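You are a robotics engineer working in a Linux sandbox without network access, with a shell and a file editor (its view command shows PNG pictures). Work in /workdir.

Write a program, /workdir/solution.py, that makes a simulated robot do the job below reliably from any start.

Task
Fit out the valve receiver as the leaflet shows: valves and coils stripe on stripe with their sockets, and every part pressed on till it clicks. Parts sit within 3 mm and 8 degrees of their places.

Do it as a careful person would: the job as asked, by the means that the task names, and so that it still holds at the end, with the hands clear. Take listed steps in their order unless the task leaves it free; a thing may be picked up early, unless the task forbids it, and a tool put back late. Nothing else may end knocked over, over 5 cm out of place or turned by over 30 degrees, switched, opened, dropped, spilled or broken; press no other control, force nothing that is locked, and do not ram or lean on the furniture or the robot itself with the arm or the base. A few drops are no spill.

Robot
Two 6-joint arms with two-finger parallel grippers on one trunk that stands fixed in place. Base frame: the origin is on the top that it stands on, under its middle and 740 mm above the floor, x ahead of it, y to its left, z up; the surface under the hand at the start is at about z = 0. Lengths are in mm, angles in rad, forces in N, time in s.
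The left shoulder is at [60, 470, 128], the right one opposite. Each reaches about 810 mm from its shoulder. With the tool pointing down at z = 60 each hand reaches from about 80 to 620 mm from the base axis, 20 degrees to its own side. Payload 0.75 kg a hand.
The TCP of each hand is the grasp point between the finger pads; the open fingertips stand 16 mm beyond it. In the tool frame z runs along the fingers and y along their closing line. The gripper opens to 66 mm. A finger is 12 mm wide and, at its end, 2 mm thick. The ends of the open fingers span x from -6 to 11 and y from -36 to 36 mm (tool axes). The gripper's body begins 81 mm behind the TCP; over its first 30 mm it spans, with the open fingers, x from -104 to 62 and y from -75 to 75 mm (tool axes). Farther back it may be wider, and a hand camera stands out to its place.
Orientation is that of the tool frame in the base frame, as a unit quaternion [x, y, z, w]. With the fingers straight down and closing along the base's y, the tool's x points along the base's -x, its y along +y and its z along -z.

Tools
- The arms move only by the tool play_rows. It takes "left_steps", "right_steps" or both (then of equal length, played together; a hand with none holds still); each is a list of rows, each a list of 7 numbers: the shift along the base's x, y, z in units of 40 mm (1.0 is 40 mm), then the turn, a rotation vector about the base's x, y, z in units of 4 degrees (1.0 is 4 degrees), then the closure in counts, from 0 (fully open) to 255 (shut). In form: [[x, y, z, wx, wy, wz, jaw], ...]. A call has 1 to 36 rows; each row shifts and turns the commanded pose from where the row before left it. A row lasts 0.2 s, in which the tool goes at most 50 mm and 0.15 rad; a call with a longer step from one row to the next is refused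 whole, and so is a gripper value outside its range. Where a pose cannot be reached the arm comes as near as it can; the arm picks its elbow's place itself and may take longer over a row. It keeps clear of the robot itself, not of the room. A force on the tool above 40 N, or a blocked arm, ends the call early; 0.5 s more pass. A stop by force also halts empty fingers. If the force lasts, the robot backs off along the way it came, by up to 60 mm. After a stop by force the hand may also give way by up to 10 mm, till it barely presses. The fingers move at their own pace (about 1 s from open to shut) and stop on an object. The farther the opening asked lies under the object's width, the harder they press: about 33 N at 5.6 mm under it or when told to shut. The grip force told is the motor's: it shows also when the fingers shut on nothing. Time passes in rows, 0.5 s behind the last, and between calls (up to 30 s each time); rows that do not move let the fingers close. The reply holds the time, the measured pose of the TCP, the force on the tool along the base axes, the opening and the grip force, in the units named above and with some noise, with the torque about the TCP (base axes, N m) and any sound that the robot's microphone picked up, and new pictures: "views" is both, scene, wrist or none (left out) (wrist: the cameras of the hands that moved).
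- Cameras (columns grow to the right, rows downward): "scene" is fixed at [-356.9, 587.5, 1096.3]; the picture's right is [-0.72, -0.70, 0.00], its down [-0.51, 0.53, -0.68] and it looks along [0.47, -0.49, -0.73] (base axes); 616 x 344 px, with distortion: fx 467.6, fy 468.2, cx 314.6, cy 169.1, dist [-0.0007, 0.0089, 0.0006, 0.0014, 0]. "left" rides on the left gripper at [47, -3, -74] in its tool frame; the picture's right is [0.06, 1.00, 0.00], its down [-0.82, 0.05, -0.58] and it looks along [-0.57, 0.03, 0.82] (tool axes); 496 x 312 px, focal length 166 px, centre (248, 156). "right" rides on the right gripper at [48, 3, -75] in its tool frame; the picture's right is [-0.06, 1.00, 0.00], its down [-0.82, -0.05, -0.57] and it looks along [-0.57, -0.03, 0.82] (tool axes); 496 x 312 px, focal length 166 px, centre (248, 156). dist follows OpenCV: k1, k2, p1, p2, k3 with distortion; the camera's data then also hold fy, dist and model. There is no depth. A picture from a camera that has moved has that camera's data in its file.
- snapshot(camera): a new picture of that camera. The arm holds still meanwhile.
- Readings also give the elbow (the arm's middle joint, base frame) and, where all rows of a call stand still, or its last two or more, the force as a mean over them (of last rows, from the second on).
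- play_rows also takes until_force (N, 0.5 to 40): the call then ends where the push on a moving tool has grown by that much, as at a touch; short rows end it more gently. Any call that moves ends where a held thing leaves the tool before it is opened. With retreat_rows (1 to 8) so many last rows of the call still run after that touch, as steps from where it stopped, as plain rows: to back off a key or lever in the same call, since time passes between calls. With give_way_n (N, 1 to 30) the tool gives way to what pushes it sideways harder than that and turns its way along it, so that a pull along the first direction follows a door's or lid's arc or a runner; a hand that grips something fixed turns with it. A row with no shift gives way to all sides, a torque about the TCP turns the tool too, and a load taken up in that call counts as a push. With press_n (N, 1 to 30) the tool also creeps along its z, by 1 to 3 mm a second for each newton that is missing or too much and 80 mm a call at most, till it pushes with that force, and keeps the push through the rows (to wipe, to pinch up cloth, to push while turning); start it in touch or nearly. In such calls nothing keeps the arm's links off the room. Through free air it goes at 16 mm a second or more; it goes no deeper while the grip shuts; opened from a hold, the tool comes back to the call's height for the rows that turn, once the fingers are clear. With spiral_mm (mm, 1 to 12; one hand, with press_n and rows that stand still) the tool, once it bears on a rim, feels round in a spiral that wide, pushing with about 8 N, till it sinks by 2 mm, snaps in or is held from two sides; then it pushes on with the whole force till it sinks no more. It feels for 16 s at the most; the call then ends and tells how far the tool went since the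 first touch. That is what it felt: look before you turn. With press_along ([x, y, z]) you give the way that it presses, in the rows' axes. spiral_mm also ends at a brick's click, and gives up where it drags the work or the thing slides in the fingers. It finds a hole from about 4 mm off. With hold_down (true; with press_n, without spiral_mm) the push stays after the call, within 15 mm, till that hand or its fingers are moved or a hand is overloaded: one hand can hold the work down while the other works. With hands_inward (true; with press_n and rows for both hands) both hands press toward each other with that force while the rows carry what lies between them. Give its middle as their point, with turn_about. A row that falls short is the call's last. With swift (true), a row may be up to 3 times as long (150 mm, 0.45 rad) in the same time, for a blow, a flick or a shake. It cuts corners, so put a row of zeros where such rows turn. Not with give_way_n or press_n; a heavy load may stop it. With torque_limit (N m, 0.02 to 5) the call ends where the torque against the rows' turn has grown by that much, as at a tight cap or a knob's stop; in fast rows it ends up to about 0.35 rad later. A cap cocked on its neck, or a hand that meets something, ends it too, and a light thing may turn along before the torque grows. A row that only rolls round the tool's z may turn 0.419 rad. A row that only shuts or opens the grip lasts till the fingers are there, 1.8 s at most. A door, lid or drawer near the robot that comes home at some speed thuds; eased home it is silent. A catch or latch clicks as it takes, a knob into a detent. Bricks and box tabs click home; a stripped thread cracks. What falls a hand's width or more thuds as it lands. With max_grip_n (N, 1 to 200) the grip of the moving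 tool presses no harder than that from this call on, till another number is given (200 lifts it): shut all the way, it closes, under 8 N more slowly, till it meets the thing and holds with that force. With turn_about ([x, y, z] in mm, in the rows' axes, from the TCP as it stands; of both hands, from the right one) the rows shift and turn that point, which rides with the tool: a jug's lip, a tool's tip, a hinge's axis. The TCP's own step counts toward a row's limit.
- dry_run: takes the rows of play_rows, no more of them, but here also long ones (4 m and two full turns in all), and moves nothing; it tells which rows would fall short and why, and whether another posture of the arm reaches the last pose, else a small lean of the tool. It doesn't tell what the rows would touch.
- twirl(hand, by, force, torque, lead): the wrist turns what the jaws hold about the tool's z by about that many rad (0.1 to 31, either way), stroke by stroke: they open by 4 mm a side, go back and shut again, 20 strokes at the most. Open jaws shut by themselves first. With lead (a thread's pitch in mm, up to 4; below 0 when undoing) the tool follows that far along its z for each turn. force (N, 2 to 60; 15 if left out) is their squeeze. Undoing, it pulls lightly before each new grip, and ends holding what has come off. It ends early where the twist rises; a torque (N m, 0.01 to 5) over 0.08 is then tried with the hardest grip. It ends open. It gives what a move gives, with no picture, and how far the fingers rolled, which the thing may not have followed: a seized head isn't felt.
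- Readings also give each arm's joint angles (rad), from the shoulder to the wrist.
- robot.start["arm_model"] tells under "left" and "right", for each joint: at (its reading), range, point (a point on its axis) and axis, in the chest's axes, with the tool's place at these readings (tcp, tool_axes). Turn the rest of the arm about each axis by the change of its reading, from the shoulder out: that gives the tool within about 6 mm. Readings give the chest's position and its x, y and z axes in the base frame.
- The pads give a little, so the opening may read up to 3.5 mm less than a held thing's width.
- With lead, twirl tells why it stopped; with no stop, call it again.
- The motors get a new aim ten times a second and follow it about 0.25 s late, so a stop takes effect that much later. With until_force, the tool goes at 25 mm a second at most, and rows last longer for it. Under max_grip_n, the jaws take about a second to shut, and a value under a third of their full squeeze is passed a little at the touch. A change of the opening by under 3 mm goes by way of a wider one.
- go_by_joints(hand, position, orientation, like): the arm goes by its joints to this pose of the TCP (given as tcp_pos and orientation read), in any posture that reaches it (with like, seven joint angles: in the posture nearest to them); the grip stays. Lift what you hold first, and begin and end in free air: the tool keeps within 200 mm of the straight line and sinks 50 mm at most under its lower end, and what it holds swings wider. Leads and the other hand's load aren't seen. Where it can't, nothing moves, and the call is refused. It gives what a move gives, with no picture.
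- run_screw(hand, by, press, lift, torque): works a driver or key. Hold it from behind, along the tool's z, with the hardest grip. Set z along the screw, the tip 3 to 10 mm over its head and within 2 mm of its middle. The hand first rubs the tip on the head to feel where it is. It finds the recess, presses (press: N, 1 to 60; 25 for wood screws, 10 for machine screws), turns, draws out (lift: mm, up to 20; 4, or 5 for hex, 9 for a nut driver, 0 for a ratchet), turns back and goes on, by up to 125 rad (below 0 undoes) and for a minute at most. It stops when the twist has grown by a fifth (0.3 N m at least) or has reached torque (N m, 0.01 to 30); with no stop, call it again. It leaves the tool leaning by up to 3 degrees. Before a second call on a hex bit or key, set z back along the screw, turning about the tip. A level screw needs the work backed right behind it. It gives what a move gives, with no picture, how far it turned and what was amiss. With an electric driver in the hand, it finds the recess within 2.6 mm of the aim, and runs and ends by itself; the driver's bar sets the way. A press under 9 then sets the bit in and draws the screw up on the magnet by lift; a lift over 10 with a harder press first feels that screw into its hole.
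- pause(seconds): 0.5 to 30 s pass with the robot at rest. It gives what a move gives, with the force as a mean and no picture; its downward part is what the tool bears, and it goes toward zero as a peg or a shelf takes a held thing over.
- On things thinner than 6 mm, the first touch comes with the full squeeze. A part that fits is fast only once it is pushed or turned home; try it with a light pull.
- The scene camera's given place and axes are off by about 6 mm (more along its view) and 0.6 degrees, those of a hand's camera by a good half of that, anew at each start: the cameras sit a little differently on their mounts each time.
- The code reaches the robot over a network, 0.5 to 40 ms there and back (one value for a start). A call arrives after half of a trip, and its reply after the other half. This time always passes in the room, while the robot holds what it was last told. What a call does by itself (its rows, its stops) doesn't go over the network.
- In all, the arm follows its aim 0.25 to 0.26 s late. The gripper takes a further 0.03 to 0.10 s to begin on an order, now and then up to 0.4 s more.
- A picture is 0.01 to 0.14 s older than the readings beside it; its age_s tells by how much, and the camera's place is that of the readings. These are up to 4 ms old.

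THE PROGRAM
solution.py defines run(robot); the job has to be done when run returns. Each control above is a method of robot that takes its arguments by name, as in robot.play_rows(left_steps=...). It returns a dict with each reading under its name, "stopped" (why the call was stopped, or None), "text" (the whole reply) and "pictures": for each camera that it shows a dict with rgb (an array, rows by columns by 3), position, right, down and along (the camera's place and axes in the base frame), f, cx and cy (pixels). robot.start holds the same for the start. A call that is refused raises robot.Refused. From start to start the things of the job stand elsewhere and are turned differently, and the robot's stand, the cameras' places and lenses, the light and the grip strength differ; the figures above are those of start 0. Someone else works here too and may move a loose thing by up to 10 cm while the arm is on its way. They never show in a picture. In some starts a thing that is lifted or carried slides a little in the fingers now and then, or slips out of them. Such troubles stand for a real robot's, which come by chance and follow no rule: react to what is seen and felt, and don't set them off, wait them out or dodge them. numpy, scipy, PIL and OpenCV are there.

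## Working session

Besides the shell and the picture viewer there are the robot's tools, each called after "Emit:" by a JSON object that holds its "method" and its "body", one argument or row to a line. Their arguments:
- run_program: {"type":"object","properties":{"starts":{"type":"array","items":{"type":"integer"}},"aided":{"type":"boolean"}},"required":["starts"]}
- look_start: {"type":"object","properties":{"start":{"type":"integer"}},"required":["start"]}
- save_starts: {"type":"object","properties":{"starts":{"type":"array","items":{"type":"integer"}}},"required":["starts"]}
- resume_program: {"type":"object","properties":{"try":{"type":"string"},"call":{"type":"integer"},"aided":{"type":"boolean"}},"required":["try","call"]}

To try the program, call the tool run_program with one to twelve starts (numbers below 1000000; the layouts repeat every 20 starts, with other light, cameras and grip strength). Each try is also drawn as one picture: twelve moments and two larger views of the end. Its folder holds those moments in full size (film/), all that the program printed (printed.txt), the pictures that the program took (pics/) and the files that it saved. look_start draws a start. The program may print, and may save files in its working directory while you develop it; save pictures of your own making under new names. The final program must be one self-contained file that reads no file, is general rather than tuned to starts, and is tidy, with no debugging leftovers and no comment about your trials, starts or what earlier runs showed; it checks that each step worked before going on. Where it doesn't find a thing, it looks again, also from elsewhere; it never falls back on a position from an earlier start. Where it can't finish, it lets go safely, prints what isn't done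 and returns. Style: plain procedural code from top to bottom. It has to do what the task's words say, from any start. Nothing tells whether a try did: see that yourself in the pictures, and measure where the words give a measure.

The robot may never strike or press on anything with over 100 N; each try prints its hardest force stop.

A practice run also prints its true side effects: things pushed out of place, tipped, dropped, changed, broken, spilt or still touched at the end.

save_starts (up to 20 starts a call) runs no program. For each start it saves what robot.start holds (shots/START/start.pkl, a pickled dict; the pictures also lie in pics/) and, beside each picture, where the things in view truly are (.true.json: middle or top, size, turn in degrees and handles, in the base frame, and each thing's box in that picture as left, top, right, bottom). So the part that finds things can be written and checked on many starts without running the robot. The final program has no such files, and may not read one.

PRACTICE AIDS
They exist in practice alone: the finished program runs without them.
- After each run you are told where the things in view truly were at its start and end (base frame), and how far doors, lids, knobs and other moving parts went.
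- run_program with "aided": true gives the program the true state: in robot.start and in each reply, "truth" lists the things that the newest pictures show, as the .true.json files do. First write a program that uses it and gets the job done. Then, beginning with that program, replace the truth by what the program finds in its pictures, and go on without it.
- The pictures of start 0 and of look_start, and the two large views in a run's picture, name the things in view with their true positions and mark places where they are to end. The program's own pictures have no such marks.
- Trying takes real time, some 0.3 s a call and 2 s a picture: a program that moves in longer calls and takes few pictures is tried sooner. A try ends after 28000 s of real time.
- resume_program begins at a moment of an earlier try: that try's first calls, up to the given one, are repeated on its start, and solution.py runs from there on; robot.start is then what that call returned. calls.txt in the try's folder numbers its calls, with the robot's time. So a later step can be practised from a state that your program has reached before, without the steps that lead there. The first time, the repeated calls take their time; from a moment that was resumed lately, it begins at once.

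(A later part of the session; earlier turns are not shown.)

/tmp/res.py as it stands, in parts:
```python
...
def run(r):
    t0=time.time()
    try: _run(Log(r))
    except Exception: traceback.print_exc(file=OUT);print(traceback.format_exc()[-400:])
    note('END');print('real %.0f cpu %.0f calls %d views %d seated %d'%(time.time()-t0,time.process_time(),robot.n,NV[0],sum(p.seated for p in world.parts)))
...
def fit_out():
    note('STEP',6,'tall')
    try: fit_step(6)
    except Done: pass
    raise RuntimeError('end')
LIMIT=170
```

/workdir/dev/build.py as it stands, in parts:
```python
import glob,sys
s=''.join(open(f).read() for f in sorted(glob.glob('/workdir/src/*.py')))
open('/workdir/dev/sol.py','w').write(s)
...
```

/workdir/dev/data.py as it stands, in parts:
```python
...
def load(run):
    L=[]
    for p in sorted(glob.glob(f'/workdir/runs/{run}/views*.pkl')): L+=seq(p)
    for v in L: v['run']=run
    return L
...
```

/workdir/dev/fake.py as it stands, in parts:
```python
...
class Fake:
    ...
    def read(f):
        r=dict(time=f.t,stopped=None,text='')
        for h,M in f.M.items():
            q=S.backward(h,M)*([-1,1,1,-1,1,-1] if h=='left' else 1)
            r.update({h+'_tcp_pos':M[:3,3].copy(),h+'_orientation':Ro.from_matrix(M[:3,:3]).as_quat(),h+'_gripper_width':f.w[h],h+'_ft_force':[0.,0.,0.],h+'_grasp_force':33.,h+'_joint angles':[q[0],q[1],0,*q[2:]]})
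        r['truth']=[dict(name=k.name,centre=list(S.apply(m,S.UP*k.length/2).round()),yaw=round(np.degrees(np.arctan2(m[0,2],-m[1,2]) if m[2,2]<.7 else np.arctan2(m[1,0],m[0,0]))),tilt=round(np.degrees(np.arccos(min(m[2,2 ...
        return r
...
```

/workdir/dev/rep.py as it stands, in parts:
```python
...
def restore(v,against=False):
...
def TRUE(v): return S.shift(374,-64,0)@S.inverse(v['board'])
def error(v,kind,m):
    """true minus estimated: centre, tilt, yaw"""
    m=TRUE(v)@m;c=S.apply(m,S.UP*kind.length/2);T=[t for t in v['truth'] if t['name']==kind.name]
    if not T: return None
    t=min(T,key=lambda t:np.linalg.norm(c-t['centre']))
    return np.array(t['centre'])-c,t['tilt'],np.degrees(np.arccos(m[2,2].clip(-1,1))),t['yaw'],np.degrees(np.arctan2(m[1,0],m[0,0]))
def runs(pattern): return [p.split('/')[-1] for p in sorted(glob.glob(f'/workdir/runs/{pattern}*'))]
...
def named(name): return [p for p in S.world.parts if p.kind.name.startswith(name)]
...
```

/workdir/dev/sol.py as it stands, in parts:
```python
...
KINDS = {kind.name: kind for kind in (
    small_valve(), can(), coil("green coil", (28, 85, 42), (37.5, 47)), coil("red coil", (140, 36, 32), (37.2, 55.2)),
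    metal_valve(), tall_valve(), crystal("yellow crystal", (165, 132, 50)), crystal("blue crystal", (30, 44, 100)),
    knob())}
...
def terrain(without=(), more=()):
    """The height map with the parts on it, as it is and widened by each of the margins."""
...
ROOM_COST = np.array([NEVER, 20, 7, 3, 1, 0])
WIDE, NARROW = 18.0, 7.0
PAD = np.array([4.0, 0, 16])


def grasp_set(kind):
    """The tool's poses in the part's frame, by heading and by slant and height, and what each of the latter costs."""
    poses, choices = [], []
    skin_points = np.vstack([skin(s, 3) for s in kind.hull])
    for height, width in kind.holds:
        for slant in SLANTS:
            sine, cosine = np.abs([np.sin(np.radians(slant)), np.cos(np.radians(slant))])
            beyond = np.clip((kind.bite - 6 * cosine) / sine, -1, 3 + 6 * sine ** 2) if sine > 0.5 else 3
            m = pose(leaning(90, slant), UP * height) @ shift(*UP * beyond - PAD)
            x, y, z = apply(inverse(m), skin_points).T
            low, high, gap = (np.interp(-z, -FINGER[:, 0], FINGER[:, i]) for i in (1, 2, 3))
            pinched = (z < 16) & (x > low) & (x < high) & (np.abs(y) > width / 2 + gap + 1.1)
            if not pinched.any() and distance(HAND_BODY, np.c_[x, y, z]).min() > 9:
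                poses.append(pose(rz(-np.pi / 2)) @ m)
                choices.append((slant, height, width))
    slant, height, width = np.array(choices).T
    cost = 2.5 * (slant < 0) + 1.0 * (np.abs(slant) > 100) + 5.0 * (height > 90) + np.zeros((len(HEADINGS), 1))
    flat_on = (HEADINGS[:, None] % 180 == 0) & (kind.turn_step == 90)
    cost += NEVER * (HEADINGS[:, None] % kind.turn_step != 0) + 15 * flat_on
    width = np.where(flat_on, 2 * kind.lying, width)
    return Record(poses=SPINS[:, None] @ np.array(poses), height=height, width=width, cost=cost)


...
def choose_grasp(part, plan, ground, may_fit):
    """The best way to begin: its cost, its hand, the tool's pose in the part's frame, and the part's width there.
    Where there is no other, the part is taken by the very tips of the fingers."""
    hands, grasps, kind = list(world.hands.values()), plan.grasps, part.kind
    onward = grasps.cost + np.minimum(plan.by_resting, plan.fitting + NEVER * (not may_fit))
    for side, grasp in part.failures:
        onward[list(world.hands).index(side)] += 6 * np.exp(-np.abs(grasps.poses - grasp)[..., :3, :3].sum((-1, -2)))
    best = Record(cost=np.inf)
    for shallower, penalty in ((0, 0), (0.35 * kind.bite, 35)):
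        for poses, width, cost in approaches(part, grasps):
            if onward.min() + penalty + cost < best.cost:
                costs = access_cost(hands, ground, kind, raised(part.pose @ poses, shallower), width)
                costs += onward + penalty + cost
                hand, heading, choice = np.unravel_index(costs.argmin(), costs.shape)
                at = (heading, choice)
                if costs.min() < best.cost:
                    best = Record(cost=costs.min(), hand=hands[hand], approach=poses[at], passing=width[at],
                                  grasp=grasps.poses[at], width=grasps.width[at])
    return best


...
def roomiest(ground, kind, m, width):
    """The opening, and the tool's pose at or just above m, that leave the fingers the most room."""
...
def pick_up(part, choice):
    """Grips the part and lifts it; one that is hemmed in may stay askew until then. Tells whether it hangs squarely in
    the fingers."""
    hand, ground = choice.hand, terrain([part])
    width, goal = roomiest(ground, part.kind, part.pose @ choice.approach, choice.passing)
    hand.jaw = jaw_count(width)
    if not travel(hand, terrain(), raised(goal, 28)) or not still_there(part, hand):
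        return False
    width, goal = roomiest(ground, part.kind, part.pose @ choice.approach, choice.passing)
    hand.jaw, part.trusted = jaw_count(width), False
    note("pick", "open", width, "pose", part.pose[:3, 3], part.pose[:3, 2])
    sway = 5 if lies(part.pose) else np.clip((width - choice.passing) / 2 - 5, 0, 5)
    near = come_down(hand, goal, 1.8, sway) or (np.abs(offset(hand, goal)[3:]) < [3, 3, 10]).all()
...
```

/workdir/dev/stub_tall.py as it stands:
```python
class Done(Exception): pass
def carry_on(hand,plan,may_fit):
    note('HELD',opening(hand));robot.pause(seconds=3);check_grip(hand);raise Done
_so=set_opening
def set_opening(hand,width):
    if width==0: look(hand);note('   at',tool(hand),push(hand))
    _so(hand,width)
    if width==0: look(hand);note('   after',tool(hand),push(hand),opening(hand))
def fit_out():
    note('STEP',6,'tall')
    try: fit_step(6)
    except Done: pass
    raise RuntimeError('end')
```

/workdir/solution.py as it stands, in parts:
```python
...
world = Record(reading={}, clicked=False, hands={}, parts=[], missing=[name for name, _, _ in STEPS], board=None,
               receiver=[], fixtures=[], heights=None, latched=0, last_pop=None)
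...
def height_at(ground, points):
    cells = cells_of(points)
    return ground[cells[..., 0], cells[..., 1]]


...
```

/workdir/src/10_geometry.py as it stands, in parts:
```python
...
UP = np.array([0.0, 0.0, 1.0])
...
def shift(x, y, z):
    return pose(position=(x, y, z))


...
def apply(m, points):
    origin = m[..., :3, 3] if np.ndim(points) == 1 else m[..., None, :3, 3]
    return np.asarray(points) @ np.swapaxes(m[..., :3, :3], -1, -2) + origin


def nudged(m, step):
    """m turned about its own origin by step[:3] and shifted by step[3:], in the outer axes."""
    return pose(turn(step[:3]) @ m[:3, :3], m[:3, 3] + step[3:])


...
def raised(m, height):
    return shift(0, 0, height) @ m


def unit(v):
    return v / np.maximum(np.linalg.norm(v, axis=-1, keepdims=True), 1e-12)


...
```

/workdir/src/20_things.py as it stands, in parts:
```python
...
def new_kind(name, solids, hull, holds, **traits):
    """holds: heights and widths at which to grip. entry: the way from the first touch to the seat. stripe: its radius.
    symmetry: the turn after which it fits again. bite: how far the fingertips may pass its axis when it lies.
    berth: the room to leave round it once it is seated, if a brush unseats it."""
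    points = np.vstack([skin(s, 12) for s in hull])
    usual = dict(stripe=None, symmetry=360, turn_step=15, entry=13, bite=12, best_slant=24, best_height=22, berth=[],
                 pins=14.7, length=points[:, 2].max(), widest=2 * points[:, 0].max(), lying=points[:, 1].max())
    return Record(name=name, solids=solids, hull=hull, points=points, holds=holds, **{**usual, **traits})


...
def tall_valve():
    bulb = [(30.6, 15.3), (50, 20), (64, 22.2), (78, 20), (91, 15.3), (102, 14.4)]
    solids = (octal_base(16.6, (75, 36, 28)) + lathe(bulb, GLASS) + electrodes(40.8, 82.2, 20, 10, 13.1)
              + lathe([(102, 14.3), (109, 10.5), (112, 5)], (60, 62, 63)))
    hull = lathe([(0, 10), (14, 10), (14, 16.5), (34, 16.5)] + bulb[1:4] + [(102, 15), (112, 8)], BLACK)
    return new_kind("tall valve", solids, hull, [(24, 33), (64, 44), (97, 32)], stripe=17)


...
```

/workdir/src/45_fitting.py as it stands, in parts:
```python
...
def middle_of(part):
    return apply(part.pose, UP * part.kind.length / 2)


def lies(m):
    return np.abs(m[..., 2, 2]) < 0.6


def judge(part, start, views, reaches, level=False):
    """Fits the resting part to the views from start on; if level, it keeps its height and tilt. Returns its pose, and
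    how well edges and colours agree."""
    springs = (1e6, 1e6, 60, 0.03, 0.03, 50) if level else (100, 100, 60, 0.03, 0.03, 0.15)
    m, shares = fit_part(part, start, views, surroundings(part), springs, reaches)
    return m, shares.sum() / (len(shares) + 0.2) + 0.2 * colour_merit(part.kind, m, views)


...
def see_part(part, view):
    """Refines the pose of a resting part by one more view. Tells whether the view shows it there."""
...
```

```bash
cd /workdir; sed -n 60,226p src/45_fitting.py
```

```text
    angles = np.radians(np.arange(360))
    part.evidence = part.evidence + stripe_signs(part, m, view, others)
    if stripe_seen(part):
        weights = np.maximum(part.evidence - 0.3 * part.evidence.max(), 0)
        weights *= np.abs(wrap(angles - angles[part.evidence.argmax()])) < 0.3
        part.stripe = np.angle(weights @ np.exp(1j * angles))
    else:
        part.stripe = angles[::15][(np.exp(4 * np.cos(angles[::15, None] - angles)) @ part.evidence).argmax()]


def square_to_stripe(part):
    """Spins the frame of an upright part so that its stripe lies at one of the headings from which it is gripped."""
    degrees = round((np.degrees(part.stripe) + 7.5) % 15 - 7.5) * int(not lies(part.pose))
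    part.pose, part.stripe = part.pose @ pose(rz(np.radians(degrees))), part.stripe - np.radians(degrees)
    part.evidence = np.roll(part.evidence, -degrees)


def surroundings(part):
    return world.receiver + TABLE + [s for other in resting_parts([part])
                                     for s in placed(other.pose, other.kind.solids)]


def middle_of(part):
    return apply(part.pose, UP * part.kind.length / 2)


def lies(m):
    return np.abs(m[..., 2, 2]) < 0.6


def judge(part, start, views, reaches, level=False):
    """Fits the resting part to the views from start on; if level, it keeps its height and tilt. Returns its pose, and
    how well edges and colours agree."""
    springs = (1e6, 1e6, 60, 0.03, 0.03, 50) if level else (100, 100, 60, 0.03, 0.03, 0.15)
    m, shares = fit_part(part, start, views, surroundings(part), springs, reaches)
    return m, shares.sum() / (len(shares) + 0.2) + 0.2 * colour_merit(part.kind, m, views)


def levelled(kind, m):
    """The pose near m in which the part would stand, or a crystal lie, squarely on what is under it; or None."""
    upright = np.abs(m[2, :3]).argmax()
    axis, middle = m[:3, upright], apply(m, UP * kind.length / 2)
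    under = 500 - cast(world.receiver + TABLE, np.r_[middle[:2], 500], -UP[None])[0][0]
    sunk = bool(kind.stripe) and min(abs(under - RING_TOP), abs(under - SOCKET_TOP)) < 0.3
    height = under + (kind.widest / 2, kind.lying, kind.length / 2 - sunk * (RING_TOP - RING_FOOT))[upright]
    if abs(axis[2]) < 0.95 or abs(middle[2] - height) > 8 or lies(m) and kind.turn_step < 90:
        return None
    rotation = turn(np.cross(axis, UP) * np.sign(axis[2])) @ m[:3, :3]
    return pose(rotation, (*middle[:2], height)) @ shift(0, 0, -kind.length / 2)


def rolled(kind, m):
    """The other poses in which a crystal may lie about m: flat, on its edge, or leaning on a step."""
    roll = np.arctan2(m[2, 0], m[2, 1])
    rolls = [a for a in np.radians([0, -33, 33, 90]) if abs(np.sin(a - roll)) > 0.25]
    poses = [m @ pose(rz(a - roll)) for a in rolls if kind.turn_step == 90 and lies(m)]
    return [raised(other, (height_at(world.heights, points) - points[:, 2]).max())
            for other in poses for points in [apply(other, kind.points)]]


def best_fit(part, views, fits):
    """The best of these fits and of those with the part rolled, or a level one near it unless that is clearly worse."""
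    best = max(fits, key=lambda fit: fit[1])
    fits = [judge(part, start, views, (6, 4, 3, 2, 1.5)) for start in rolled(part.kind, best[0])]
    m, promise = max([best] + fits, key=lambda fit: fit[1] + 0.03 * (fit is best))
    starts = [start for start in (levelled(part.kind, m), levelled(part.kind, part.pose)) if start is not None]
    level = [judge(part, start, views, (6, 4, 3, 2, 1.5), True) for start in starts]
    return max(level + [(m, promise)], key=lambda fit: fit[1] + 0.07 * (fit[0] is not m))


def wider_fit(part, views, fit):
    """The fit, or a clearly better one with the part cocked to a side, as on a rim, or a crystal turned or rolled."""
    middle = shift(0, 0, (part.kind.length + part.kind.pins) / 2)
    turns = [turn(fit[0][:3, :3] @ rz(a) @ [0.33, 0, 0]) for a in np.radians(HEADINGS[::4])]
    starts = [raised(pose(rotation @ fit[0][:3, :3], (fit[0] @ middle)[:3, 3]), 5) for rotation in turns]
    if part.kind.turn_step == 90:
        starts += [nudged(fit[0] @ middle, np.r_[0, 0, a, 0, 0, 0]) for a in np.radians(HEADINGS[2::2])]
    starts = [start @ inverse(middle) for start in starts] + rolled(part.kind, fit[0])
    fits = [judge(part, start, views, (8, 6, 4, 3, 2, 1.5)) for start in starts]
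    return max([fit] + fits, key=lambda other: other[1] + 0.08 * (other is fit))


def end_for_end(kind):
    return pose(ry(np.pi), UP * (kind.length + kind.pins))


def tell_ends(part, views, all_views):
    """Weighs what the views tell of which end of a lying part is which, and turns it round if they speak for that."""
    kind, options = part.kind, []
    if not lies(part.pose):
        part.ends = 1.0
        return
    for start in (part.pose, part.pose @ end_for_end(kind)):
        m, promise = judge(part, start, views, (4, 3, 2, 1.5))
        sign = mouth_sign if kind.pins == 0 else pin_sign if kind.turn_step == 90 else lambda *_: 0
        options.append((promise + 0.2 * sum(sign(m, view) for view in all_views), m, promise))
    margin = part.ends + options[0][0] - options[1][0]
    _, part.pose, part.promise = options[int(margin < 0)]
    part.ends, part.evidence = abs(margin), part.evidence * (margin >= 0)


def see_part(part, view):
    """Refines the pose of a resting part by one more view. Tells whether the view shows it there."""
    m, promise = best_fit(part, [view], [judge(part, part.pose, [view], reaches)
                                         for reaches in ((4, 3, 2, 1.5), (10, 7, 5, 3, 2, 1.5))])
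    if 0.15 < promise < (0.62 if part.kind.turn_step == 90 else 0.4):
        m, promise = wider_fit(part, [view], (m, promise))
    note("promise", promise)
    if promise < 0.36:
        return False
    moved = np.linalg.norm(apply(m, UP * part.kind.length / 2) - middle_of(part))
    part.ends *= m[:3, 2] @ part.pose[:3, 2] > 0.9
    part.pose, part.views = m, [view] if moved > 4 else part.views[-2:] + [view]
    part.pose, part.promise = best_fit(part, part.views, [judge(part, m, part.views, (2, 1.5))])
    if part.ends < 0.4:
        tell_ends(part, [view], [view])
    if part.kind.stripe:
        part.evidence *= moved < (5 if lies(m) else 12)
        look_for_stripe(part, part.pose, view, surroundings(part))
        square_to_stripe(part)
    return True


def swing_shows(hand, view):
    """Whether the view tells how far the held part has swung: not on a crystal's face, nor on a part seen end on."""
    kind = hand.held.kind
    sight_line = unit(apply(hand.grip, UP * kind.length / 2) - view.mount[:3, 3])
    return kind.turn_step < 90 and (abs(sight_line @ hand.grip[:3, 2]) < 0.945 or kind.length < kind.widest)


def fit_grip(hand, start, view):
    """The held part's pose in the tool's frame, fitted from start on, and the share of its edges that the view shows.
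    What the view tells little of is held more stiffly."""
    give = 0.02 if hand.held.kind.turn_step < 90 else 6
    springs = (2000, 30 if swing_shows(hand, view) else 6e4, 600, give, 0.3, give)
    m, shares = fit_part(hand.held, start, [view], surroundings(hand.held), springs, (8, 6, 4, 3, 2, 1.5), True)
    return m, shares[0]


def see_grip(hand, view):
    """Finds how the part lies in the fingers, where it may have swung, slid or stayed askew; the farther it would have
    turned, the clearer that must show. Tells whether the view shows it."""
    part, fits = hand.held, []
    across = unit(np.cross(hand.grip[:3, 2], [0, 1, 0]))
    for swing, slip, skew in ((0, 0, 0), (0, 7, 0), (0, -7, 0), (0.25, 0, 0), (-0.25, 0, 0), (0, 0, 0.25),
                              (0, 0, -0.25), (0, 14, 0), (0, -14, 0), (0.5, 0, 0), (-0.5, 0, 0)):
        start = shift(*PAD) @ pose(ry(swing) @ turn(skew * across)) @ shift(*-PAD) @ hand.grip @ shift(0, 0, -slip)
        if not swing or swing_shows(hand, view):
            fits.append(fit_grip(hand, start, view))
        if fits[0][1] > 0.58:
            break
    else:
        if part.kind.turn_step == 90:
            starts = [hand.grip @ end_for_end(part.kind)] + [shift(0, 0, out) @ hand.grip for out in (3, 6)]
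            fits += [fit_grip(hand, start, view) for start in starts]
    turned = [min(np.linalg.norm(m[:3, 2] - fits[0][0][:3, 2]), 0.5) for m, _ in fits]
    doubts = np.r_[0, 0.45 * np.array(turned[1:]) + (0.05 if part.kind.turn_step < 90 else 0.12)]
    m, share = fits[np.argmax([share for _, share in fits] - doubts)]
    note("share", share, fits[0][1])
    if share > 0.28:
        hand.grip = m
    if part.kind.stripe:
        part.evidence *= 0.3
        look_for_stripe(part, frame_of(view, True) @ hand.grip, view, surroundings(part))
    return share > 0.28
```

```bash
cd /workdir; sed -n 1,140p src/57_finding.py
```

```text
# ---------------------------------------------------------------- finding the parts

LEVELS = np.array([4.0, 10, 16, 22, 29, 39, 52, 66, 80, 93, 108])
WORK_AREA, UNKNOWN_HEIGHT = np.array([300, 410]), 120.0


def fused(views, images, points):
    """For each point the weighted mean of what the views' images hold where they show it, and the sum of weights."""
    total, weights = 0, 0
    for view, image in zip(views, images):
        pixels, worth = sight(view, points)
        total, weights = total + sample(image, pixels) * worth[..., None], weights + worth
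    return total / (weights[..., None] + 0.4), weights


def floor_between(low, high):
    """A grid of points on the table, the board and the deck, with the board's edge smoothed to a ramp."""
    places = np.dstack(np.meshgrid(*[np.arange(a, b, PITCH) for a, b in zip(low, high)], indexing="ij"))
    heights = height_at(with_solids(np.zeros(MAP_SIZE, np.float32), world.receiver[:2]), places)
    ramped = cv2.GaussianBlur(np.minimum(heights, BOARD_TOP), (0, 0), 2.5)
    return np.dstack([places, np.where(heights > BOARD_TOP, heights, ramped)])


def clutter_depth(views, floor):
    """How deep each point of the floor lies within a wide stretch that is unseen or covered by something unknown."""
    strange, weights = fused(views, [view.strange[..., None] for view in views], floor + 8 * UP)
    covered = (strange[..., 0] * (weights + 0.4) >= 2.2 * weights) | (weights < 0.05)
    disc = cv2.getStructuringElement(cv2.MORPH_ELLIPSE, (17, 17))
    return cv2.distanceTransform(cv2.morphologyEx(np.uint8(covered), cv2.MORPH_OPEN, disc), cv2.DIST_L2, 3) * PITCH


def colour_volume(views, floor):
    """For each shade of the palette, each level and each point of the floor, how much the views speak for it."""
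    kernels = [np.ones((3, 3) if vivid > 0.2 else (1, 1)) for vivid in VIVID]
    images = (np.dstack([cv2.dilate(likeness(view.balanced, view.strange, shade), kernel)
                         for shade, kernel in enumerate(kernels)]) for view in views)
    volume = fused(views, images, floor + LEVELS[:, None, None, None] * UP)[0]
    return np.pad(np.moveaxis(volume, -1, 0), [(0, 0), (0, 0), (20, 20), (20, 20)])


def attitudes(kind):
    """The ways in which a part may rest: its turn, and the height of its middle."""
    spins = rz(np.radians(HEADINGS))
    upright = [(spin, kind.length / 2) for spin in spins[:12 if kind.turn_step == 90 else 1]]
    on_edge = [(spin @ ry(np.pi / 2), kind.widest / 2) for spin in spins if kind.turn_step == 90]
    return upright + [(spin @ rx(np.pi / 2), kind.lying) for spin in spins] + on_edge


def merit_maps(kind, volume):
    """For each attitude and each point of the floor, how much the colours speak for a part of this kind."""
    maps = np.zeros((len(attitudes(kind)), *np.subtract(volume.shape[2:], 40)), np.float32)
    for merit, (rotation, height) in zip(maps, attitudes(kind)):
        merit -= 0.4 * (kind.length < 50 and height > 12) + 0.2 * (abs(rotation[2, 0]) > 0.5)
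        for point, weight, shade in zip(*probes(kind, rotation)):
            i, j = np.rint(point[:2] / PITCH).astype(int) + 20
            layer = volume[shade, np.abs(LEVELS - height - point[2]).argmin(), i:i + len(merit), j:j + merit.shape[1]]
            merit += weight * (layer if weight > 0 else np.maximum(layer, 0))
    return maps


def best_views(views, point, count):
    worth = [sight(view, point + [[0, 0, 22], [15, 0, 22], [-15, 0, 22], [0, 15, 22], [0, -15, 22]])[1].mean()
             for view in views]
    return [views[i] for i in np.argsort(worth)[::-1][:count] if worth[i] > 0.3 * max(worth)]


def next_guess(kind, merits, floor):
    """A part in the best pose of the merit maps, which is taken out of them."""
    ways = attitudes(kind)
    way, i, j = np.unravel_index(merits.argmax(), merits.shape)
    rotation, height = ways[way]
    part = new_part(kind, pose(rotation, floor[i, j] + UP * height) @ shift(0, 0, -kind.length / 2))
    near = np.linalg.norm(floor - floor[i, j], axis=2) < 0.25 * kind.length + 6
    for merit, (other, _) in zip(merits, ways):
        merit[near] -= 9 if min(other[:, 2] @ rotation[:, 2], other[2] @ rotation[2]) > 0.4 else 0.12
    return part


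def likely_guesses(kind):
    """Parts of this kind in the places that are made for it."""
    places = [(*place, height) for name, place, height in STEPS if name == kind.name]
    places += [(*ring, RING_FOOT) for ring in RINGS if kind.stripe]
    return [new_part(kind, world.board @ pose(rz(-np.pi / 2), place)) for place in places]


def try_guess(part, views):
    part.views = best_views(views, middle_of(part), 5)
    if part.views:
        part.pose, part.promise = judge(part, part.pose, part.views, (6, 4, 3, 2, 1.5))
    if part.promise > 0.35:
        part.pose, part.promise = best_fit(part, part.views, [(part.pose, part.promise)])


def overlapping(part, others):
    """Whether the part would be within one of the others; a can may stand over a seated valve."""
    others = [other for other in others if not (part.kind.pins == 0 and other.seated and other.kind.stripe)]
    axis = apply(part.pose, np.linspace(0.25, 0.85, 4)[:, None] * part.kind.length * UP)
    return distance([s for other in others for s in placed(other.pose, other.kind.hull)], axis).min() < 3


def pick_out(wanted, views, floor):
    """The likeliest part for each of the wanted kinds, the large ones first; they keep off the parts already known."""
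    volume, crowded, found = colour_volume(views, floor), clutter_depth(views, floor) > 8, []
    for narrowest, widest in ((31, 99), (25, 31), (0, 25)):
        missing = [name for name in wanted if narrowest < KINDS[name].widest + 9 * (KINDS[name].length > 50) <= widest]
        known, guesses = [part for part in world.parts + found if not part.hand], []
        taken = with_solids(cv2.dilate(world.heights, np.ones((7, 7))),
                            [s for part in known for s in placed(raised(part.pose, 30), part.kind.hull)])
        for name in dict.fromkeys(missing):
            merits = merit_maps(KINDS[name], volume)
            merits[:, crowded | (height_at(taken, floor) > floor[..., 2] + 22)] = -9
            guesses += [next_guess(KINDS[name], merits, floor) for _ in range(10 + 6 * missing.count(name))]
            guesses += [part for part in likely_guesses(KINDS[name]) if not overlapping(part, known)]
        for part in guesses:
            try_guess(part, views)
        for name in dict.fromkeys(missing):
            best = sorted((part for part in guesses if part.kind.name == name), key=lambda guess: -guess.promise)
            for part in best[:3] if best[missing.count(name) - 1].promise < 0.66 else ():
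                if part.promise > 0.15:
                    part.pose, part.promise = wider_fit(part, part.views, (part.pose, part.promise))
        for part in sorted(guesses, key=lambda guess: -guess.promise):
            if part.kind.name in missing and part.views and not overlapping(part, known):
                missing.remove(part.kind.name)
                known.append(part)
                found.append(part)
                tell_ends(part, part.views, views)
    return found


def wary_terrain():
    """The terrain for travel while parts may stand anywhere."""
    ground = terrain()
    ground[..., 1:] = np.maximum(ground[..., 1:], UNKNOWN_HEIGHT)
    return ground


def survey(low, high, count, taken=()):
    """This many more views of the table between these corners."""
    ground = wary_terrain()
    points = table_points(ground, low, high, np.sqrt(np.prod(high - low) / 450))
```

```bash
cd /workdir; cat > /tmp/e.py <<'EOF'
def edit(p, pairs):
    p = '/workdir/src/' + p
    s = open(p).read()
    for a, b in pairs:
        assert s.count(a) == 1, (a, s.count(a))
        s = s.replace(a, b)
    open(p, 'w').write(s)
edit('20_things.py', [
 ('''    berth: the room to leave round it once it is seated, if a brush unseats it."""''',
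  '''    berth: the room to leave round it once it is seated, if a brush unseats it. slopes: at which it lies, if it bulges."""'''),
 ('''                 pins=14.7, length=points[:, 2].max(), widest=2 * points[:, 0].max(), lying=points[:, 1].max())''',
  '''                 slopes=(), pins=14.7, length=points[:, 2].max(), widest=2 * points[:, 0].max(),
                 lying=points[:, 1].max())'''),
 ('[(24, 33), (64, 44), (97, 32)], stripe=17)', '[(24, 33), (64, 44), (97, 32)], stripe=17, slopes=(0.105, -0.18))')])
edit('45_fitting.py', [
 ('def rolled(kind, m):', '''def bedded(kind, m):
    """The poses near m in which a part with a bulge would lie on even ground, leaning on one of its ends."""
    under = height_at(world.heights, apply(m, np.outer([0.15, 0.5, 0.9], kind.length * UP)))
    middle, changes = m @ shift(0, 0, kind.length / 2), np.subtract(kind.slopes, np.arcsin(m[2, 2].clip(-1, 1)))
    poses = [nudged(middle, np.r_[unit(np.cross(m[:3, 2], UP)) * change, 0, 0, 0]) @ shift(0, 0, -kind.length / 2)
             for change in changes if abs(change) < 0.17 and np.ptp(under) < 1]
    return [raised(other, under[1] - apply(other, kind.points)[:, 2].min()) for other in poses]


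def rolled(kind, m):'''),
 ('''    level = [judge(part, start, views, (6, 4, 3, 2, 1.5), True) for start in starts]''',
  '''    level = [judge(part, start, views, (6, 4, 3, 2, 1.5), True) for start in starts + bedded(part.kind, m)]''')])
EOF
python3 /tmp/e.py; grep -n "def nudged" -A6 src/10_geometry.py; grep -n "def unit" -A4 src/10_geometry.py; sed -n 1,40p src/45_fitting.py; python3 dev/build.py; cp bak/solution_045.py solution.py
cat > dev/t_bed.py <<'EOF'
from rep import *
from multiprocessing import Pool
def one(run):
    out=[]
    try: V=load(run);H=np.load(f'/workdir/runs/{run}/heights.npy').astype(np.float32)
    except Exception as e: return out
    for v in V:
        if not v['by'].startswith('still_there'): continue
        T=[t for t in v['truth'] if t['name']=='tall valve']
        if not T or abs(T[0]['tilt']-90)>25: continue
        res=[]
        for on in (0,1):
            hand,view=restore(v,True);S.world.heights=H;P=named('tall')
            if not P or np.linalg.norm(S.middle_of(P[0])-v['tool'][:3,3])>130 or not S.lies(P[0].pose): break
            p=P[0];p.kind.slopes=(0.105,-0.18) if on else ()
            # start from the pose that the unchanged fit gives for this view
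            S.see_part(p,view);e=error(v,p.kind,p.pose);m=TRUE(v)@p.pose
            dt=e[2]-e[1];dz=-e[0][2]
            res.append((dz,dt,dz-41*np.radians(dt),dz+32*np.radians(dt),np.hypot(*e[0][:2]),p.promise))
        if len(res)==2: out.append((run,v['n'],v['by'].split('/')[1],T[0]['tilt'],np.array(res)))
    return out
if __name__=='__main__':
    R=[r for pat in ('026','030','036','037','038','039','047') for r in runs(pat)]
    with Pool(8) as pool: A=sum(pool.map(one,R),[])
    pickle.dump(A,open('/tmp/bed.pkl','wb'))
    for by in ('move_part','pick_up'):
        X=np.array([a[4] for a in A if a[2]==by]);print(by,len(X))
        for on in (0,1): print(' on' if on else 'off','mean',X[:,on].mean(0),'rms',np.sqrt((X[:,on]**2).mean(0)),'max',np.abs(X[:,on]).max(0))
    for a in sorted(A,key=lambda a:-np.abs(a[4][:,2]).max())[:16]: print(*a[:4],a[4][0],a[4][1])
EOF
cd dev; nproc; timeout 500 python3 t_bed.py 2>&1 | tail -30 | cut -c1-170
```

```text
63:def nudged(m, step):
64-    """m turned about its own origin by step[:3] and shifted by step[3:], in the outer axes."""
65-    return pose(turn(step[:3]) @ m[:3, :3], m[:3, 3] + step[3:])
66-
67-
68-def difference(a, b):
69-    """The step for which nudged(b, step) is a."""
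77:def unit(v):
78-    return v / np.maximum(np.linalg.norm(v, axis=-1, keepdims=True), 1e-12)
79-
80-
81-def wrap(a):
# ---------------------------------------------------------------- fitting parts to pictures

def frame_of(view, in_hand):
    return view.camera @ inverse(view.mount) if in_hand else np.eye(4)


def fit_solids(solids, start, views, others, stiffness, reaches, in_hand=False):
    """Lays the solids' edges on those of the views. Returns their pose and the share of edges found in each view."""
    m = start
    for reach in reaches:
        motions, matches = [], []
        for view in views:
            frame = frame_of(view, in_hand)
            edges = model_edges(placed(frame @ m, solids), others, view.camera, view.mask, 2.0)
            matches.append(find_edges(view.image, project(view.camera, edges.points), edges, reach))
            motions.append(edge_motion(inverse(frame) @ view.camera, apply(inverse(frame), edges.points),
                                       edges.normals, m[:3, 3]))
        found, weight, _ = np.hstack(matches)
        step = robust_step(np.vstack(motions), found, weight, reach, stiffness, difference(m, start))[0]
        m = nudged(m, step)
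    return m, np.array([weight @ np.exp(-(found - motion @ step) ** 2) / (showing.sum() + 10)
                        for motion, (found, weight, showing) in zip(motions, matches)])


def fit_part(part, start, views, others, springs, reaches, in_hand=False):
    """Fits the part from the pose start on. springs: how stiffly it is held there, in turn and in place."""
    kind, middle = part.kind, shift(0, 0, part.kind.length / 2)
    stiffness = np.diag(np.array(springs, float))
    stiffness[:3, :3] += 1e6 * (kind.turn_step < 90) * np.outer(start[:3, 2], start[:3, 2])
    solids = placed(inverse(middle) @ pose(rz(part.stripe)), kind.solids)
    m, shares = fit_solids(solids, start @ middle, views, others, stiffness, reaches, in_hand)
    return m @ inverse(middle), shares


def stripe_seen(part):
    return part.evidence.max() > 0.4


def stripe_signs(part, m, view, others):
    """For each degree round the base of the part at m, how much the view speaks for or against a stripe there."""
2
move_part 124
off mean [ 0.6 -0.7  1.2  0.2  1.4  0.6] rms [1.5 2.  2.6 1.4 3.3 0.6] max [ 6.2  5.7  8.3  4.9 33.3  0.9]
 on mean [ 0.6 -0.6  1.   0.2  1.4  0.6] rms [1.3 1.9 2.  1.6 3.3 0.6] max [ 7.1  7.   6.6 11.  33.3  0.9]
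pick_up 109
off mean [ 0.2 -0.7  0.7 -0.2  1.1  0.6] rms [1.  2.1 2.  1.4 1.4 0.6] max [3.  5.8 6.  4.7 5.  0.8]
 on mean [ 0.2 -0.6  0.7 -0.1  1.1  0.6] rms [0.8 1.8 1.7 1.2 1.4 0.6] max [2.4 5.3 5.7 4.  5.1 0.8]
038_start504 420 move_part 84 [-6.2  3.  -8.3 -4.5  3.   0.6] [ 0.2 -0.   0.2  0.2  0.3  0.6]
047_start768 81 move_part 100 [ 3.9 -5.7  8.   0.7  2.9  0.8] [1.6 0.3 1.4 1.8 2.5 0.7]
047_start768 109 move_part 98 [ 2.6 -5.5  6.6 -0.5  0.5  0.6] [ 2.6 -5.5  6.6 -0.5  0.5  0.6]
047_start768 83 pick_up 100 [ 2.2 -5.4  6.  -0.9  1.   0.7] [1.6 0.3 1.4 1.8 0.8 0.7]
047_start828 59 pick_up 84 [ 3.  -4.2  6.   0.7  1.4  0.7] [ 0.2 -0.   0.3  0.2  1.2  0.6]
030_start108 322 move_part 84 [ 3.9 -2.7  5.8  2.4  3.1  0.7] [ 0.2 -0.   0.3  0.2  0.5  0.7]
037_start503 316 pick_up 100 [ 2.4 -4.6  5.7 -0.2  3.1  0. ] [ 2.4 -4.6  5.7 -0.2  3.1  0. ]
047_start768 51 move_part 84 [ 2.4 -4.2  5.4 -0.   0.2  0.7] [ 2.4 -4.2  5.4 -0.   0.2  0.7]
037_start515 330 move_part 91 [ 0.3  1.  -0.4  0.8  0.6  0.7] [ 0.2 -7.   5.3 -3.7  2.4  0.7]
037_start516 447 move_part 84 [ 1.9 -3.8  4.7 -0.2  0.8  0.6] [ 1.9 -3.8  4.7 -0.2  0.8  0.6]
039_start519 390 move_part 84 [ 2.  -3.5  4.5  0.1  0.9  0.6] [ 0.2 -0.   0.3  0.2  0.5  0.6]
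039_start523 416 move_part 85 [ 2.  -3.5  4.5  0.   1.4  0.7] [ 0.2 -1.   1.  -0.3  1.   0.6]
030_start108 324 pick_up 84 [ 2.3 -3.   4.5  0.7  1.   0.7] [ 0.2 -0.   0.2  0.2  0.4  0.7]
037_start518 339 move_part 80 [ 1.5 -4.1  4.4 -0.8  1.5  0.8] [ 1.5 -4.1  4.4 -0.8  1.5  0.8]
026_start101 308 pick_up 86 [ 0.5 -5.2  4.2 -2.4  5.   0.4] [ 0.5 -5.2  4.2 -2.4  5.   0.4]
047_start728 58 move_part 84 [ 2.5 -2.3  4.1  1.2  2.3  0.7] [ 2.5 -2.3  4.1  1.2  2.3  0.7]
```

```bash
cd /workdir; cp bak/src_045/*.py src/; cat > /tmp/e.py <<'EOF'
def edit(p, pairs):
    p = '/workdir/src/' + p
    s = open(p).read()
    for a, b, n in pairs:
        assert s.count(a) == n, (a, s.count(a))
        s = s.replace(a, b)
    open(p, 'w').write(s)
edit('70_handling.py', [
 ('''    the fingers."""
    hand, ground = choice.hand, terrain([part])
''', '''    the fingers. A lying part is gripped deeper at a tapering end, where a shallow grip would squeeze it out."""
    hand, ground = choice.hand, terrain([part])
    deeper = 4.5 * (lies(part.pose) and apply(choice.grasp, PAD)[2] > TAPER)
''', 1),
 ('roomiest(ground, part.kind, part.pose @ choice.approach, choice.passing)',
  'roomiest(ground, part.kind, raised(part.pose @ choice.approach, -deeper), choice.passing)', 2)])
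edit('60_planning.py', [('WIDE, NARROW = 18.0, 7.0\n', 'WIDE, NARROW = 18.0, 7.0\nTAPER = 85.0  # the height above which the tall valve tapers towards its top\n', 1),
 ('5.0 * (height > 90)', '5.0 * (height > TAPER)', 1)])
EOF
python3 /tmp/e.py; python3 dev/build.py; cd dev; python3 - <<'EOF'
import sol as S, numpy as np
for k in S.KINDS.values():
    g=S.grasp_set(k);z=S.apply(g.poses[0],S.PAD)[:,2]
    print(k.name,{h:(round(z[g.height==h].min(),1),round(z[g.height==h].max(),1)) for h in np.unique(g.height)[-2:]})
EOF
cd ..; cat dev/dbg.py dev/stub_tall.py | sed "s/    raise RuntimeError('end')/    raise Done/; s/except Exception: traceback/except Done: pass\n    except Exception: traceback/" > /tmp/res.py; echo "LIMIT=170" >> /tmp/res.py; python3 dev/build.py /tmp/res.py
```

```text
small valve {np.float64(52.0): (np.float64(47.8), np.float64(56.2)), np.float64(65.0): (np.float64(60.8), np.float64(69.2))}
screening can {np.int64(54): (np.float64(49.8), np.float64(58.2)), np.int64(70): (np.float64(65.8), np.float64(74.2))}
green coil {np.float64(52.0): (np.float64(47.8), np.float64(56.2)), np.float64(66.0): (np.float64(61.8), np.float64(70.2))}
red coil {np.float64(52.0): (np.float64(47.8), np.float64(56.2)), np.float64(66.0): (np.float64(61.8), np.float64(70.2))}
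black metal valve {np.float64(60.0): (np.float64(55.8), np.float64(64.2)), np.float64(73.0): (np.float64(68.8), np.float64(77.2))}
tall valve {np.int64(64): (np.float64(59.8), np.float64(68.2)), np.int64(97): (np.float64(92.8), np.float64(100.9))}
yellow crystal {np.int64(24): (np.float64(21.0), np.float64(24.8)), np.int64(31): (np.float64(28.0), np.float64(31.8))}
blue crystal {np.int64(24): (np.float64(21.0), np.float64(24.8)), np.int64(31): (np.float64(28.0), np.float64(31.8))}
fluted knob {np.int64(10): (np.float64(5.8), np.float64(14.2))}
```

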